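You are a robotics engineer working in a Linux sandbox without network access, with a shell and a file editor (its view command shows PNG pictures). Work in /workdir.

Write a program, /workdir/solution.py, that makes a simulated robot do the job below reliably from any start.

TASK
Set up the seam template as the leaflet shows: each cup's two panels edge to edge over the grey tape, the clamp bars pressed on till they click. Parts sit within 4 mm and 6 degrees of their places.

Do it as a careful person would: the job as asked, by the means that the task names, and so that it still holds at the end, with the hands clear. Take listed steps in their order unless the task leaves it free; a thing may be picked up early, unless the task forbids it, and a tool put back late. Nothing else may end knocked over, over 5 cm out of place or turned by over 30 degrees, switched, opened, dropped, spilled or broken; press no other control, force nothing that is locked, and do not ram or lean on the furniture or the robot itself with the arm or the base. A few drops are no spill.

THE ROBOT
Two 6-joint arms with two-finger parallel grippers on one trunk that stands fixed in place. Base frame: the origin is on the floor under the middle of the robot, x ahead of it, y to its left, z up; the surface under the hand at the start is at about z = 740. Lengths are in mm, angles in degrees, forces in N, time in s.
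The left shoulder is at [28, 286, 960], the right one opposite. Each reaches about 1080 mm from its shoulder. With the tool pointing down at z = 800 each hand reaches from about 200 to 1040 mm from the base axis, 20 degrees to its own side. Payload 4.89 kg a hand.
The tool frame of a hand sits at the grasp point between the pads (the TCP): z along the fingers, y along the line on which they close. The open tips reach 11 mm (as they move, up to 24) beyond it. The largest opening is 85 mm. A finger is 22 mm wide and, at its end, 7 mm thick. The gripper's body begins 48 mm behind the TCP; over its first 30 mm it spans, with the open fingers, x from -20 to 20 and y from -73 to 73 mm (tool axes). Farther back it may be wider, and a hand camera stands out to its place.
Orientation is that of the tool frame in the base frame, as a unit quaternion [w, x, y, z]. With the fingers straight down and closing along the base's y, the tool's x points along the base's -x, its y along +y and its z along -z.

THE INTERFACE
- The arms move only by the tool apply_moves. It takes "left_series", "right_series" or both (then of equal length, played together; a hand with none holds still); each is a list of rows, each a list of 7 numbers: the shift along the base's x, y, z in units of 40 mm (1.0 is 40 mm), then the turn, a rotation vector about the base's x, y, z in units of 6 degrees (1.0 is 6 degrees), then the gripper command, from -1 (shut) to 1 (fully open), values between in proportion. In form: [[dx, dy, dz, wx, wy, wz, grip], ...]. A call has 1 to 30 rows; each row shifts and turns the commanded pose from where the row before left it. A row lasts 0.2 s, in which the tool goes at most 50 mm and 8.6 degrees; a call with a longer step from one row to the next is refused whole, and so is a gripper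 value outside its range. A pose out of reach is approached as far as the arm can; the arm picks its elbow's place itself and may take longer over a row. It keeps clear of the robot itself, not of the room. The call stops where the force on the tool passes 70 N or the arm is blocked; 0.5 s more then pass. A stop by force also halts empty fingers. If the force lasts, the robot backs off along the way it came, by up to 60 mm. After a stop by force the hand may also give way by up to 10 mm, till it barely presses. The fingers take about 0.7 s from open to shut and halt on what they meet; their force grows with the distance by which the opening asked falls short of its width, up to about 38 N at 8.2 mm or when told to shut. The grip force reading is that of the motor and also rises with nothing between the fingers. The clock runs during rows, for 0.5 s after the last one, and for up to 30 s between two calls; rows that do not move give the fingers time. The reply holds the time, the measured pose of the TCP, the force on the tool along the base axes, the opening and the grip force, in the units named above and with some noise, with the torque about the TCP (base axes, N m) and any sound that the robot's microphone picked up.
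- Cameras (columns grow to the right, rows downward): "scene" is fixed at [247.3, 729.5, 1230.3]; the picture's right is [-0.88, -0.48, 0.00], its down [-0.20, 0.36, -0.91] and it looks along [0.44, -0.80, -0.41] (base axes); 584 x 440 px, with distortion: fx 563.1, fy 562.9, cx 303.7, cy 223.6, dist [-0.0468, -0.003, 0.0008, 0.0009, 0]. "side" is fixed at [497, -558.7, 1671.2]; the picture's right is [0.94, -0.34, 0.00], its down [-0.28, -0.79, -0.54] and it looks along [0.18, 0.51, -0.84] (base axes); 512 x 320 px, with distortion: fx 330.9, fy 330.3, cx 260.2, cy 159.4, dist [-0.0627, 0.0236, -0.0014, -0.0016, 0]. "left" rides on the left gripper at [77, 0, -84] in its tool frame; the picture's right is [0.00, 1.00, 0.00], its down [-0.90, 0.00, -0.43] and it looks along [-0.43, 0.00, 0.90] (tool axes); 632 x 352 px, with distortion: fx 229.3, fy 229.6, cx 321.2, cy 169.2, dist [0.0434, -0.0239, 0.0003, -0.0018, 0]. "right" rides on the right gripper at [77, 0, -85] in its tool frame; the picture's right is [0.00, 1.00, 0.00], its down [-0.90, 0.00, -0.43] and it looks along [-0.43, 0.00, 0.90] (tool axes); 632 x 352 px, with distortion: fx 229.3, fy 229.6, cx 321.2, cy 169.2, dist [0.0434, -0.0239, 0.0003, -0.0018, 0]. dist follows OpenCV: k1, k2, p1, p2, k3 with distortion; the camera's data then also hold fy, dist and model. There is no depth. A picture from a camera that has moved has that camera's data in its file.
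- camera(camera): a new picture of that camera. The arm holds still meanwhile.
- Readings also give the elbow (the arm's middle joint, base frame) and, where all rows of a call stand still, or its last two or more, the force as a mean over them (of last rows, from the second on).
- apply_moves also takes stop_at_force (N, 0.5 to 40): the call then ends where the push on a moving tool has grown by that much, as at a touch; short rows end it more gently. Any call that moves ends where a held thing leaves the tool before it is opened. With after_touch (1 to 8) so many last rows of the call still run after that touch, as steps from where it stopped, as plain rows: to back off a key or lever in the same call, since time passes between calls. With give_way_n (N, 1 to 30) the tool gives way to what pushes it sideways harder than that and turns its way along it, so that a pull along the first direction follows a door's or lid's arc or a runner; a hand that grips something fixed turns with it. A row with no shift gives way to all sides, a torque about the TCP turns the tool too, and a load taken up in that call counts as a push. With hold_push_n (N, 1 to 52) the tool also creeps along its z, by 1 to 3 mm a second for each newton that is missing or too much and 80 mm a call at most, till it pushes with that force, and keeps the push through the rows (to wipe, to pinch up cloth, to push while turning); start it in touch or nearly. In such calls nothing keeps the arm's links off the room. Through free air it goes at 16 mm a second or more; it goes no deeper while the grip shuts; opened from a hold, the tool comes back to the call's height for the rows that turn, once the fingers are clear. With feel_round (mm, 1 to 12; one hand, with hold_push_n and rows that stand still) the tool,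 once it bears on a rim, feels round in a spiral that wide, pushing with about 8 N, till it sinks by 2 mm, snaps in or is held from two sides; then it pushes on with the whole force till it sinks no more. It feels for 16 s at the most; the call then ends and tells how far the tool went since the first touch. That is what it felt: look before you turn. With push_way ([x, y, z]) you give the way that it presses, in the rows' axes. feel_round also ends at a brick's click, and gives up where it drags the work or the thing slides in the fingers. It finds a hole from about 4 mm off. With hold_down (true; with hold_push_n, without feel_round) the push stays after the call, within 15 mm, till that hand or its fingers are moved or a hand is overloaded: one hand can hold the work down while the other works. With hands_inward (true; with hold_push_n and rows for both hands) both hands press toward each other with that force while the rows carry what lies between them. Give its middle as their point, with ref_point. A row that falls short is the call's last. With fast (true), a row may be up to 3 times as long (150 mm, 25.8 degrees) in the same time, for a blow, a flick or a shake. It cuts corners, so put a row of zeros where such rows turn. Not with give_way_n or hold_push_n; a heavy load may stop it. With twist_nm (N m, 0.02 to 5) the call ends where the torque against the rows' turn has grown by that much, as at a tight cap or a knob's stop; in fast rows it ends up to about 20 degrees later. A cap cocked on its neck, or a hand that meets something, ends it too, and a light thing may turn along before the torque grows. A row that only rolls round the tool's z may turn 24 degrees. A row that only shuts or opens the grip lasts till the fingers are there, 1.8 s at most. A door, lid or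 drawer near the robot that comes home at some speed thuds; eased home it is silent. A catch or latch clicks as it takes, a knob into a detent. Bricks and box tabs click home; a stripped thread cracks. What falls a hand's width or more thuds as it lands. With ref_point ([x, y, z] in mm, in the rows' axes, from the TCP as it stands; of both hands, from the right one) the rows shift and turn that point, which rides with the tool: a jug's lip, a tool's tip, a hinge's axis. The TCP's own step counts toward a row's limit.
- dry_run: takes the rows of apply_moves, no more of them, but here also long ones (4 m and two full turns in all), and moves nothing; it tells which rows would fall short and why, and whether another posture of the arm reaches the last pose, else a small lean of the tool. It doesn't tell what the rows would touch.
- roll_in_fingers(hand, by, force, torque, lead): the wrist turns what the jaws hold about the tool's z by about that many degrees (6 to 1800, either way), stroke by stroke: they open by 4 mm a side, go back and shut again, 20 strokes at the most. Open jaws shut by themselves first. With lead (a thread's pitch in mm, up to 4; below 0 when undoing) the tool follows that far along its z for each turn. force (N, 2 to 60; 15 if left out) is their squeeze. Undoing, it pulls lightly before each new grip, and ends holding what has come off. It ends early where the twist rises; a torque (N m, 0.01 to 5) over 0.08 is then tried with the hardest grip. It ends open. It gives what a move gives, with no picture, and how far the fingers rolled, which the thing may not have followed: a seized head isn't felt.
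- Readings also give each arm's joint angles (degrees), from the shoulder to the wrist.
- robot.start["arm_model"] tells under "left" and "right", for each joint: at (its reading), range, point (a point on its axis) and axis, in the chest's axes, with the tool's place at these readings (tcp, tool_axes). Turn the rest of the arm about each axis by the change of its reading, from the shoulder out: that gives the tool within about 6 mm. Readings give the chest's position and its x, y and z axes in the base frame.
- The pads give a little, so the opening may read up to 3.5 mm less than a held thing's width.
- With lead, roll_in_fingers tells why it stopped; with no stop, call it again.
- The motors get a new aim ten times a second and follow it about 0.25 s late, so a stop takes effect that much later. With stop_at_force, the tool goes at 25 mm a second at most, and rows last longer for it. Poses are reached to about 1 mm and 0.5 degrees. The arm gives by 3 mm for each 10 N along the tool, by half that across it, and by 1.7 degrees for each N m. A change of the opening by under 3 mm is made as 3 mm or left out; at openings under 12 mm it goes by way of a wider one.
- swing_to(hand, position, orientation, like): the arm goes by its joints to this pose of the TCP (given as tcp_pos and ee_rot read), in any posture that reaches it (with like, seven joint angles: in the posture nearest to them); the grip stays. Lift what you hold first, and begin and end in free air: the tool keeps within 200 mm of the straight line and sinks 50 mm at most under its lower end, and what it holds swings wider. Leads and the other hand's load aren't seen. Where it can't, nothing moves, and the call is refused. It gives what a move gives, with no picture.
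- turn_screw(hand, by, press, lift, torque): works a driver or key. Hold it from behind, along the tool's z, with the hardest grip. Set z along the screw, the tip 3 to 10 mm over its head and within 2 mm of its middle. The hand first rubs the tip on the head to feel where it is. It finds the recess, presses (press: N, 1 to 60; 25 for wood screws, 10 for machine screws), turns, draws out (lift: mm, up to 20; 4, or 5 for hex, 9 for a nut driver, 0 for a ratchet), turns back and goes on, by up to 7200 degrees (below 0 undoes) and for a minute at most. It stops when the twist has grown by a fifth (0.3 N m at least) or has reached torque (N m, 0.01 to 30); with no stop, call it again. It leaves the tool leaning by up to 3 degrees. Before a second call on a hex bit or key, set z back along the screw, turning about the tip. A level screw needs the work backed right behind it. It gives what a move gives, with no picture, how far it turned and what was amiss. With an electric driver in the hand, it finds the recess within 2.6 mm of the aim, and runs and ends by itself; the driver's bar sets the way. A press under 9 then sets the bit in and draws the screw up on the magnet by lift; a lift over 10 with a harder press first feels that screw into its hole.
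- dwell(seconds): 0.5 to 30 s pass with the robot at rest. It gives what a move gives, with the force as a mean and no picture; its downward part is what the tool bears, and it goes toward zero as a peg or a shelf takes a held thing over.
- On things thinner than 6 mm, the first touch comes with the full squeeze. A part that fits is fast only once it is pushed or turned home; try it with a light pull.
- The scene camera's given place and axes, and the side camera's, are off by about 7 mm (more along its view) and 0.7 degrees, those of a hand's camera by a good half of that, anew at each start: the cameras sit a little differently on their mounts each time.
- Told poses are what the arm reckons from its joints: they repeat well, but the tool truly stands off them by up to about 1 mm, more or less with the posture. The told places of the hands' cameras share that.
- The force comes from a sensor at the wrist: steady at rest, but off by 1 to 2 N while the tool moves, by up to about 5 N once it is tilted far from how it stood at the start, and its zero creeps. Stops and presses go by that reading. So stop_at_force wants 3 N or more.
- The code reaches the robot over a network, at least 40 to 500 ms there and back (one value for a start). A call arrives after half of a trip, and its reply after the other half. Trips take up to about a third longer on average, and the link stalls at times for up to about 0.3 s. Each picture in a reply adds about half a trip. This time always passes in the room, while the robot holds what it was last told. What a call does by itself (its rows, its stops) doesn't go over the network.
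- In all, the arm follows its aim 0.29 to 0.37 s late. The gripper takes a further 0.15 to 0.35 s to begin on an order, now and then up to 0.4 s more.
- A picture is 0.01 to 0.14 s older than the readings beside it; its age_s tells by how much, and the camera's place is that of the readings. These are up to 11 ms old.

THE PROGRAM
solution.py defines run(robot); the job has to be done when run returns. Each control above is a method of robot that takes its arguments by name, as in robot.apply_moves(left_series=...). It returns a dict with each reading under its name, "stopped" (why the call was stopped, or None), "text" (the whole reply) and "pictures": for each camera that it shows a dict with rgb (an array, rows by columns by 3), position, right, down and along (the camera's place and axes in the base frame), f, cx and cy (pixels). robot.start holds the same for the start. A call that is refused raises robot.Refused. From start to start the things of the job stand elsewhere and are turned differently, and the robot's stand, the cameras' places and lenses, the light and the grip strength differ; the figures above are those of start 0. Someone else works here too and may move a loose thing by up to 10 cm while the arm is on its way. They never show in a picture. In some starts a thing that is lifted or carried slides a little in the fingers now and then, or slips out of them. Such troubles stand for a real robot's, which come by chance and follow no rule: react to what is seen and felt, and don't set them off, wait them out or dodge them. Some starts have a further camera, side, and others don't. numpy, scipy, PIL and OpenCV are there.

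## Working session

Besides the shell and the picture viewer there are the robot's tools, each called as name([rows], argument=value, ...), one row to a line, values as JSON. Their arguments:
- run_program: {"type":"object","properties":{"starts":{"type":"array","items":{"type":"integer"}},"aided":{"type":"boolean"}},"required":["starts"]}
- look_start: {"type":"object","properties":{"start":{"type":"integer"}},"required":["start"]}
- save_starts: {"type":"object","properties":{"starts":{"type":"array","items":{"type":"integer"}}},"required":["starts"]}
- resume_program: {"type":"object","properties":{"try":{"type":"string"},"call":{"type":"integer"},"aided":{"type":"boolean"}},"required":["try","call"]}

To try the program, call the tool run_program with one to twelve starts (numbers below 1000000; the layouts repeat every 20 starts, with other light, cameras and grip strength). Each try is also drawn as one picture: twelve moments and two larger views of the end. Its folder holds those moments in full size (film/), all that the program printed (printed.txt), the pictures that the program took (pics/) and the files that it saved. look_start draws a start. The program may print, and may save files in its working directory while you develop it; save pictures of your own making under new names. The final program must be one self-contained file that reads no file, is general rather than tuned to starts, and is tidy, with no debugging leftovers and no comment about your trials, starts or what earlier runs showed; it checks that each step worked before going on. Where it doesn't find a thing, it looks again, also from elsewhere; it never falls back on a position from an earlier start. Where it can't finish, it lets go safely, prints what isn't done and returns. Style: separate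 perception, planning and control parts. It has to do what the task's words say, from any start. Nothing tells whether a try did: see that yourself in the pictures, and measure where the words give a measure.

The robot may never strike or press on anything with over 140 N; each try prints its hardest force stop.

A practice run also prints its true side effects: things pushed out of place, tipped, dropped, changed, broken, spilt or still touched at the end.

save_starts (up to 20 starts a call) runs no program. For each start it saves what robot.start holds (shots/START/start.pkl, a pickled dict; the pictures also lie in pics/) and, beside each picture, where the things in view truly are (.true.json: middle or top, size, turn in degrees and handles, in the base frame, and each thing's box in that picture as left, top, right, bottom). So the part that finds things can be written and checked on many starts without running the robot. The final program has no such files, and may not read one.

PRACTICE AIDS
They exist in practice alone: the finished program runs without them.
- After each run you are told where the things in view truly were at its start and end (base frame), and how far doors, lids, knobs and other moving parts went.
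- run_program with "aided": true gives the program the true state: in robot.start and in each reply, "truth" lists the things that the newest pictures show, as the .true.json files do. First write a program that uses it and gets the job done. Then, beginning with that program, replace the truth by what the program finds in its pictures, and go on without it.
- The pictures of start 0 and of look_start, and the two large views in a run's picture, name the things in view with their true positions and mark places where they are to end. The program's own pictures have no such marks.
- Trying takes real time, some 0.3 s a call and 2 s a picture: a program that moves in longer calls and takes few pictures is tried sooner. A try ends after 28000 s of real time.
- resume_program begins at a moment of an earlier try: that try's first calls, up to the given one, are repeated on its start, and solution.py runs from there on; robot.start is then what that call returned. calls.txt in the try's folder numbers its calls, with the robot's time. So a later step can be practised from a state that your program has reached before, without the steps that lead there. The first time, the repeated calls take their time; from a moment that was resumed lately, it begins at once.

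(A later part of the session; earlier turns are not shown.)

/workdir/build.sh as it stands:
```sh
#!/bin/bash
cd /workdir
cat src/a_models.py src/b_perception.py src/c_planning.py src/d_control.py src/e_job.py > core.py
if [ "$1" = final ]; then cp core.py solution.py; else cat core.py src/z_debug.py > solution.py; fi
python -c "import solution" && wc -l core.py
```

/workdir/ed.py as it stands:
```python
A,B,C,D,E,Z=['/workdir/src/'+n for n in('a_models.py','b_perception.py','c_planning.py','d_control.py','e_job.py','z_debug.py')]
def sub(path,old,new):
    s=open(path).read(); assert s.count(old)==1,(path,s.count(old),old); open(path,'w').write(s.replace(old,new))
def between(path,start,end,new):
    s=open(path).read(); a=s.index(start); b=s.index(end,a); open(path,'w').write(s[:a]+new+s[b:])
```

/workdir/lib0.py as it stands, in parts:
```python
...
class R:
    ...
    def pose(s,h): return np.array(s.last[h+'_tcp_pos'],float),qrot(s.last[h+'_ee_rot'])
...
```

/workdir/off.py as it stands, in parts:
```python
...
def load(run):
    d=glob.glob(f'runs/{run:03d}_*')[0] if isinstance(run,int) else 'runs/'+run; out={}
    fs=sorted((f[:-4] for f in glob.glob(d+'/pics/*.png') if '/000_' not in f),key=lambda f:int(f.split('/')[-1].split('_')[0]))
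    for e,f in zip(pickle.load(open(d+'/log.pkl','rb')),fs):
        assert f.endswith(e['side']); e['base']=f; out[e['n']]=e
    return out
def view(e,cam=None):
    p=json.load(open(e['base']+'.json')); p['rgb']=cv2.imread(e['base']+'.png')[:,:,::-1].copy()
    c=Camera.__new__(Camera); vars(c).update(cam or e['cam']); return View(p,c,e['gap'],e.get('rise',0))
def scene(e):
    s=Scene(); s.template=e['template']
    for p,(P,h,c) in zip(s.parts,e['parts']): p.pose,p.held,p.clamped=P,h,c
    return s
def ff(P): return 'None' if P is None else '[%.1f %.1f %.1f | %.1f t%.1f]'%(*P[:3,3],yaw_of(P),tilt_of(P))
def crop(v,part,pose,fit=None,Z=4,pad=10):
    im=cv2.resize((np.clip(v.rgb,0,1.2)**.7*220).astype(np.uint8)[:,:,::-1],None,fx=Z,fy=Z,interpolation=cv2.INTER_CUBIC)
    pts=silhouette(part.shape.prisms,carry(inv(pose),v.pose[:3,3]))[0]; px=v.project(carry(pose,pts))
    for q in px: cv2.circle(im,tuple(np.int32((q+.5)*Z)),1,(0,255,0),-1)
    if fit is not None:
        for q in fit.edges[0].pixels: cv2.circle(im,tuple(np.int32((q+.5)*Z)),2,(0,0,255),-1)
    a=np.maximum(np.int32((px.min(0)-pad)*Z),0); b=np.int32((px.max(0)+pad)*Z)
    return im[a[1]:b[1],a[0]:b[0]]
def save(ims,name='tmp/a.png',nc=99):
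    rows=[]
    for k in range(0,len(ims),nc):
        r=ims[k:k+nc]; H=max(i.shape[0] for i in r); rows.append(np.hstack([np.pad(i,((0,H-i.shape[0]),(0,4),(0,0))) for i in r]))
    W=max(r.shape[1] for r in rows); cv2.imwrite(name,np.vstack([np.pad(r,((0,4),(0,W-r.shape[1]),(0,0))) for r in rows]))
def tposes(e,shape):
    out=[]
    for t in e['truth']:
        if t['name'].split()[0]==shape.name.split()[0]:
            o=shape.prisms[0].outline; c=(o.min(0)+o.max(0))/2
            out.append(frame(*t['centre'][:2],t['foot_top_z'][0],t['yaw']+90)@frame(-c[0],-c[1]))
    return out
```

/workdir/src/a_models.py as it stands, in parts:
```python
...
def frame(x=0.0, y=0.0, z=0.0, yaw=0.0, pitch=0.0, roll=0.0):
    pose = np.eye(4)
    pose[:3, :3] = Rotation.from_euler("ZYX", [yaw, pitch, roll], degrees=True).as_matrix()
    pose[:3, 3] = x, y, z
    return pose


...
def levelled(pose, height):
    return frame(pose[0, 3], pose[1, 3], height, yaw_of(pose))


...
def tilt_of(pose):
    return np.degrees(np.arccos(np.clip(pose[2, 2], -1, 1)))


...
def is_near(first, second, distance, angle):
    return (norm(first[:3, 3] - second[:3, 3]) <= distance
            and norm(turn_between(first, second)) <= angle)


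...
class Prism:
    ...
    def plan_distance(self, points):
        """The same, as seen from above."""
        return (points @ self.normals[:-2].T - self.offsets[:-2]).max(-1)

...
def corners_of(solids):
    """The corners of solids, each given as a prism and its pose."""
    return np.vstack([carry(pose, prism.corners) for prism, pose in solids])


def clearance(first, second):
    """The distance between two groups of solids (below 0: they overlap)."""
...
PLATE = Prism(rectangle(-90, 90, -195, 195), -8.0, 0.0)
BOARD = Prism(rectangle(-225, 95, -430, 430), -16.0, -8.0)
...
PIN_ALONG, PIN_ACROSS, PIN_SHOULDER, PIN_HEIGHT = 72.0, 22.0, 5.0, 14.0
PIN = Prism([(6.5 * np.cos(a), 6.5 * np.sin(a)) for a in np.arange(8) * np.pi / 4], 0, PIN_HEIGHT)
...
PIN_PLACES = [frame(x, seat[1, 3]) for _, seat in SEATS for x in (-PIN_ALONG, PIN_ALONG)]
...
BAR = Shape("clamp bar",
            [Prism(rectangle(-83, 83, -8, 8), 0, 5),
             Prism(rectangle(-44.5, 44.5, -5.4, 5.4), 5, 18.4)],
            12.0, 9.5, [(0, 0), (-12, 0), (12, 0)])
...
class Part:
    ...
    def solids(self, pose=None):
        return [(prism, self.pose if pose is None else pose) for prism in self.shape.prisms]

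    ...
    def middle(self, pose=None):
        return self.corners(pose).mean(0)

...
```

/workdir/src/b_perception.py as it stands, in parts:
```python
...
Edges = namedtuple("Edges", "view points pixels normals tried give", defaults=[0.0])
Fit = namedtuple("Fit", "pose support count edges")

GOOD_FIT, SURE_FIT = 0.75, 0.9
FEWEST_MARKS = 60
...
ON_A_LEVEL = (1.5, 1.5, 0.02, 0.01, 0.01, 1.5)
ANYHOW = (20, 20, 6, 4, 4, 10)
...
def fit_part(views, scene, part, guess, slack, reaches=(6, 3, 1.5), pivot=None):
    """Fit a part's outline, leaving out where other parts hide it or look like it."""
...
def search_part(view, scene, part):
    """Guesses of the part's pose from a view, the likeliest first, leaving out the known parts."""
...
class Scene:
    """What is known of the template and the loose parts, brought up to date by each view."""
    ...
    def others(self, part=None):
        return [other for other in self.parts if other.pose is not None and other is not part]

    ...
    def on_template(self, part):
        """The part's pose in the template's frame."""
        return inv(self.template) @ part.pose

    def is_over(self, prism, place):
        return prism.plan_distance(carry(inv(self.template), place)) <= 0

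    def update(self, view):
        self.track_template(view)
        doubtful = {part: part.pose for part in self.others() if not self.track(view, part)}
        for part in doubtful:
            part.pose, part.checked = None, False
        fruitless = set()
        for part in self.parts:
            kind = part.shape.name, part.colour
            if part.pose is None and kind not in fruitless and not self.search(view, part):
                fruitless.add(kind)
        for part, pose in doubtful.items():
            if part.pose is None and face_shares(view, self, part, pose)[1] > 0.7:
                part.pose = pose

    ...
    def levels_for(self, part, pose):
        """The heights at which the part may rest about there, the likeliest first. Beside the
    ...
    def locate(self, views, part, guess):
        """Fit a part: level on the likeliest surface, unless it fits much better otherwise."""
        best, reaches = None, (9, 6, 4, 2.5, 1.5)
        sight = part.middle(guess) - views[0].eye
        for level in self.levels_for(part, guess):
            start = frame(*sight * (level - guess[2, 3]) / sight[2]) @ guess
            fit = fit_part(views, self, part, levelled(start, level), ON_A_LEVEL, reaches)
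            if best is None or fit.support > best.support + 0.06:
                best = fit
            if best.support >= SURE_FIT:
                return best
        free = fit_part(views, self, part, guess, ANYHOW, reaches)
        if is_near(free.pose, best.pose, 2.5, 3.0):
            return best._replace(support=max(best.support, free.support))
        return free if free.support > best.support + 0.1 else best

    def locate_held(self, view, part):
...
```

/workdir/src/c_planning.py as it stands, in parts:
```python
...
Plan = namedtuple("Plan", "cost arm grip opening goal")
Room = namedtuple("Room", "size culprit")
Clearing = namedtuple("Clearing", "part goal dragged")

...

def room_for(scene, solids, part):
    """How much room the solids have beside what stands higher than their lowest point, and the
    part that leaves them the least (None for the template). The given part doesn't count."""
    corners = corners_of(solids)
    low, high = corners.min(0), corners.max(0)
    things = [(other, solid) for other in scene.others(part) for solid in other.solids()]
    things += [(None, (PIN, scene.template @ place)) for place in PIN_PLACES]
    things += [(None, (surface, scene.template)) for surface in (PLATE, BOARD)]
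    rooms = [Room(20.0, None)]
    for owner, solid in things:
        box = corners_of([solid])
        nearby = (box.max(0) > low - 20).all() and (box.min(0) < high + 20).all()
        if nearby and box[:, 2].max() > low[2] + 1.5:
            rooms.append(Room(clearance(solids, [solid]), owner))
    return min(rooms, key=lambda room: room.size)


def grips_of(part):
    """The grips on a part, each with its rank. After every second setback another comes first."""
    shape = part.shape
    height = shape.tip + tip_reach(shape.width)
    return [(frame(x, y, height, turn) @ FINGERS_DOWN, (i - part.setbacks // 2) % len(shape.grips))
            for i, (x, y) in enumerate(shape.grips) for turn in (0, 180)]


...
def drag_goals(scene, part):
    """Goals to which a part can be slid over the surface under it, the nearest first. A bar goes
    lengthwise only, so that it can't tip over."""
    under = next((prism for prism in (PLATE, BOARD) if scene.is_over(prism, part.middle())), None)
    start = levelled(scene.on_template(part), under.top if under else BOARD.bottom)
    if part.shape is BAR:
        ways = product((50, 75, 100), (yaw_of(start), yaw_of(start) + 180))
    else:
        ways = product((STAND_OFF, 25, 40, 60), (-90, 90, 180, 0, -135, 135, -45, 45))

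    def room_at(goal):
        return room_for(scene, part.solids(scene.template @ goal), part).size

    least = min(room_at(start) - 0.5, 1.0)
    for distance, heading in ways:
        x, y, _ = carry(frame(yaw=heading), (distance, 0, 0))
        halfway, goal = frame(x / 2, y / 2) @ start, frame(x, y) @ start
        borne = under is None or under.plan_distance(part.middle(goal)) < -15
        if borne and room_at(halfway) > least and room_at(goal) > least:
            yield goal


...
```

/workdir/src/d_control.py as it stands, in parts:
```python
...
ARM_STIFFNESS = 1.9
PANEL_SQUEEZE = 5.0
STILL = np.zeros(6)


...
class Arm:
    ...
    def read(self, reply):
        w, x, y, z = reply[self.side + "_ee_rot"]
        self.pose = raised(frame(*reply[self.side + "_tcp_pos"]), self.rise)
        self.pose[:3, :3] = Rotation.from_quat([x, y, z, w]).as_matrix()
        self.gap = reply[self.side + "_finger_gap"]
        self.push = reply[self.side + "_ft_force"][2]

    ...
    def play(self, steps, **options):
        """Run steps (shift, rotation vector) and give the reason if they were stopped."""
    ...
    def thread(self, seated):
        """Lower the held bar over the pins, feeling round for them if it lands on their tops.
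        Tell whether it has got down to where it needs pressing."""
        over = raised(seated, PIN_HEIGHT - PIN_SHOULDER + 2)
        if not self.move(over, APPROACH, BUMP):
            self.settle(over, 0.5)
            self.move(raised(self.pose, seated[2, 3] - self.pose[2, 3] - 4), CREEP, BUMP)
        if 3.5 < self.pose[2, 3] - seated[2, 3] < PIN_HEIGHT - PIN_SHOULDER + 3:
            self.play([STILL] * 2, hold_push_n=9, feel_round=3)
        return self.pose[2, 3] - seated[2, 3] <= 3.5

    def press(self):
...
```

```bash
cd /workdir && cat > t17.py <<'E'
from off import *
L=load('011_start2'); ks=sorted(L); ims=[]
for n,cam,tn in ((ks[0],L[ks[10]]['cam'],ks[10]),(250,None,250)):
    e=L[n]; v=view(e,cam); s=scene(e); s.template=L[tn]['template']
    p=[b for b in s.bars if b.pose is None][0]
    for g in search_part(v,s,p):
        lv=fit_part([v],s,p,g,ON_A_LEVEL,(9,6,4,2.5,1.5)); fr=fit_part([v],s,p,g,ANYHOW,(9,6,4,2.5,1.5))
        t=min(tposes(e,BAR),key=lambda t:norm((t-g)[:3,3])); tf=fit_part([v],s,p,t,ON_A_LEVEL,(1.5,))
        print(n,'guess',ff(g),'level',ff(lv.pose),'%.2f/%d'%(lv.support,lv.count),'free',ff(fr.pose),'%.2f'%fr.support,'true',ff(t),'%.2f'%tf.support)
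        ims.append(crop(v,p,lv.pose,lv,Z=5))
save(ims,nc=2)
E
python t17.py
```

```text
3 guess [620.1 -99.0 747.6 | 92.0 t0.0] level [621.4 -102.9 747.6 | 90.0 t0.0] 0.75/106 free [626.3 -117.8 728.6 | 89.0 t5.0] 1.00 true [620.0 -100.0 748.0 | 90.0 t0.0] 0.81
3 guess [664.1 -99.0 747.6 | 92.0 t0.0] level [664.2 -102.7 747.6 | 90.1 t0.0] 0.72/106 free [672.4 -119.1 726.9 | 88.2 t7.2] 1.00 true [662.0 -100.0 748.0 | 90.0 t0.0] 0.81
3 guess [620.1 111.0 747.6 | 92.0 t0.0] level [620.7 110.3 747.6 | 90.2 t0.0] 0.99/112 free [621.6 110.9 745.9 | 89.4 t14.8] 1.00 true [620.0 110.0 748.0 | 90.0 t0.0] 0.99
250 guess [619.6 -98.4 747.6 | 92.0 t0.0] level [621.2 -99.8 747.6 | 90.3 t0.0] 0.89/110 free [619.9 -100.5 748.0 | 90.7 t17.1] 0.99 true [620.0 -100.0 748.0 | 90.0 t0.0] 0.87
```

View /workdir/tmp/a.png

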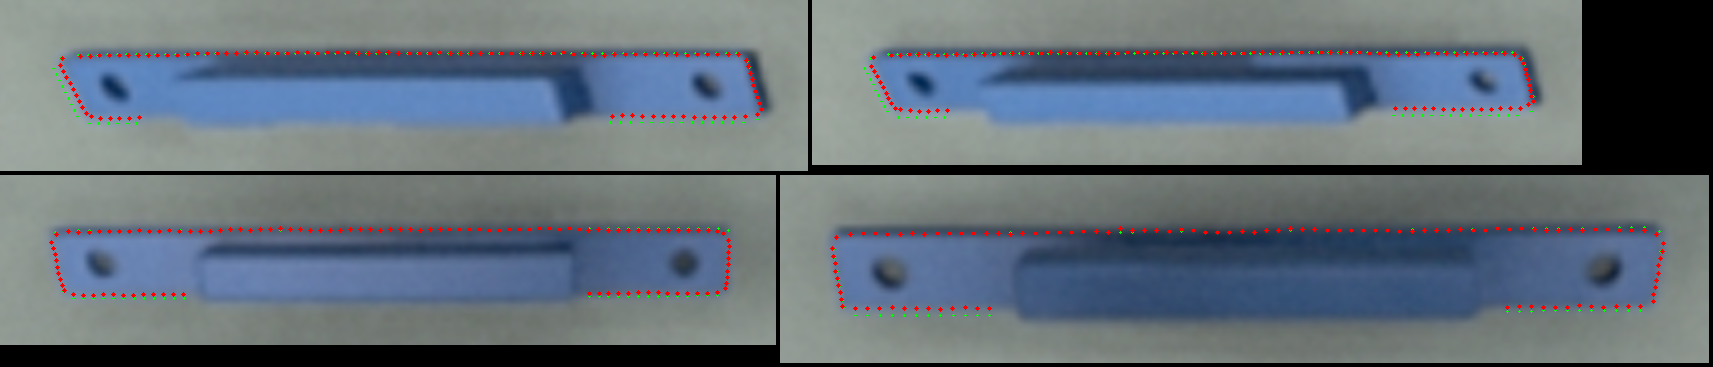

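```bash
cd /workdir && python - <<'EOF'
from ed import *
import re
s=open(C).read(); a=s.index('def room_for'); b=s.index('def grips_of'); open(C,'w').write(s[:a]+s[b:])
s=open(C).read().replace('room_for(scene, ','scene.room_for(').replace('Room = namedtuple("Room", "size culprit")\n',''); open(C,'w').write(s)
sub(B,'''Fit = namedtuple("Fit", "pose support count edges")
''','''Fit = namedtuple("Fit", "pose support count edges")
Room = namedtuple("Room", "size culprit")
''')
sub(B,'''    def update(self, view):
''','''    def surface_under(self, place):
        """The height of the plate, the board or the table there, in the template's frame."""
        tops = [prism.top for prism in (PLATE, BOARD) if self.is_over(prism, place)]
        return max(tops, default=BOARD.bottom)

    def room_for(self, solids, part):
        """How much room the solids have beside what stands higher than their lowest point, and
        the part that leaves them the least (None for the template). The given part doesn't
        count."""
        corners = corners_of(solids)
        low, high = corners.min(0), corners.max(0)
        things = [(other, solid) for other in self.others(part) for solid in other.solids()]
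        things += [(None, (PIN, self.template @ place)) for place in PIN_PLACES]
        things += [(None, (surface, self.template)) for surface in (PLATE, BOARD)]
        rooms = [Room(20.0, None)]
        for owner, solid in things:
            box = corners_of([solid])
            nearby = (box.max(0) > low - 20).all() and (box.min(0) < high + 20).all()
            if nearby and box[:, 2].max() > low[2] + 1.5:
                rooms.append(Room(clearance(solids, [solid]), owner))
        return min(rooms, key=lambda room: room.size)

    def lies_free(self, part, pose):
        """Whether the part, level at this pose, has one flat surface under it and nothing else."""
        height = pose[2, 3] - self.template[2, 3]
        return (all(abs(self.surface_under(corner) - height) < 1 for corner in part.corners(pose))
                and self.room_for(part.solids(pose), part).size > -2)

    def update(self, view):
''')
sub(B,'''        """Fit a part: level on the likeliest surface, unless it fits much better otherwise."""''',
'''        """Fit a part: level on the likeliest surface, unless it fits much better otherwise. A
        bar's shaded sides can make it seem rolled, so one that lies free is taken to be level."""''')
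sub(B,"""        if is_near(free.pose, best.pose, 2.5, 3.0):
            return best._replace(support=max(best.support, free.support))
        return free if free.support > best.support + 0.1 else best
""","""        if (is_near(free.pose, best.pose, 2.5, 3.0)
                or part.shape is BAR and best.support > 0.6 and self.lies_free(part, best.pose)):
            return best._replace(support=max(best.support, free.support))
        sunk = part.middle(free.pose)[2] < self.levels_for(part, free.pose).min() - 2
        return free if free.support > best.support + 0.1 and not sunk else best
""")
sub(C,"""    under = next((prism for prism in (PLATE, BOARD) if scene.is_over(prism, part.middle())), None)
    start = levelled(scene.on_template(part), under.top if under else BOARD.bottom)
""","""    level = scene.surface_under(part.middle())
    start = levelled(scene.on_template(part), level)
""")
sub(C,"""        borne = under is None or under.plan_distance(part.middle(goal)) < -15
""","""        borne = scene.surface_under(part.middle(scene.template @ frame(x / 4, y / 4) @ goal)) == level
""")
sub(D,"""        if 3.5 < self.pose[2, 3] - seated[2, 3] < PIN_HEIGHT - PIN_SHOULDER + 3:
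            self.play([STILL] * 2, hold_push_n=9, feel_round=3)
        return self.pose[2, 3] - seated[2, 3] <= 3.5
""","""        if THREADED < self.pose[2, 3] - seated[2, 3] < PIN_HEIGHT - PIN_SHOULDER + 3:
            self.play([STILL] * 2, hold_push_n=9, feel_round=3)
        return self.pose[2, 3] - seated[2, 3] <= THREADED
""")
sub(D,"PANEL_SQUEEZE = 5.0\n","PANEL_SQUEEZE = 5.0\nTHREADED = 4.3\n")
EOF
./build.sh && cat > t18.py <<'E'
# replay the calibration views of logged runs: which parts are found, and how well
from off import *
import sys,time
for run in sys.argv[1:]:
    L=load(run); ks=sorted(L); s=Scene(); s.template=L[ks[10]]['template']; t=time.time()
    cams={L[k]['side']:L[k]['cam'] for k in reversed(ks[10:])}
    for k in ks[:10]: s.update(view(L[k],cams[L[k]['side']]))
    out=[]
    for p in s.parts:
        if p.pose is None: out.append('-'); continue
        T=[t for k in ks[:10] for t in tposes(L[k],p.shape)]; t0=min(T,key=lambda t:norm((t-p.pose)[:3,3]))
        out.append('%.0f%s'%(norm((t0-p.pose)[:3,3]),'t' if tilt_of(p.pose)>.2 else ''))
    print(run,' '.join(out),'%.0fs'%(time.time()-t))
E
(python t18.py 011_start2 011_start3 011_start4 011_start5 & python t18.py 011_start7 011_start8 011_start11 011_start13; wait)
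```

```text
1698 core.py
011_start2 1 1 1 1 1 1 3 3 1 3 2 0 32s
011_start3 2 2 2 2 2 2 4 4 3 2 2 6 41s
011_start4 2 0 2 1 2 1 4 4 1 1 4 1 34s
011_start5 1 1 5t 1 1 14t 3 2 3 1 2 1 43s
011_start7 1 1 2 1 2 1 1 3 4 1 3 1 34s
011_start8 1 2 1 1 1 1 2 2 1 1 1 2 39s
011_start11 1 1 1 1 1 1 1 3 3 3 2 1 41s
011_start13 1 1 1 1 1 1 3 3 1 2 2 1 39s
```

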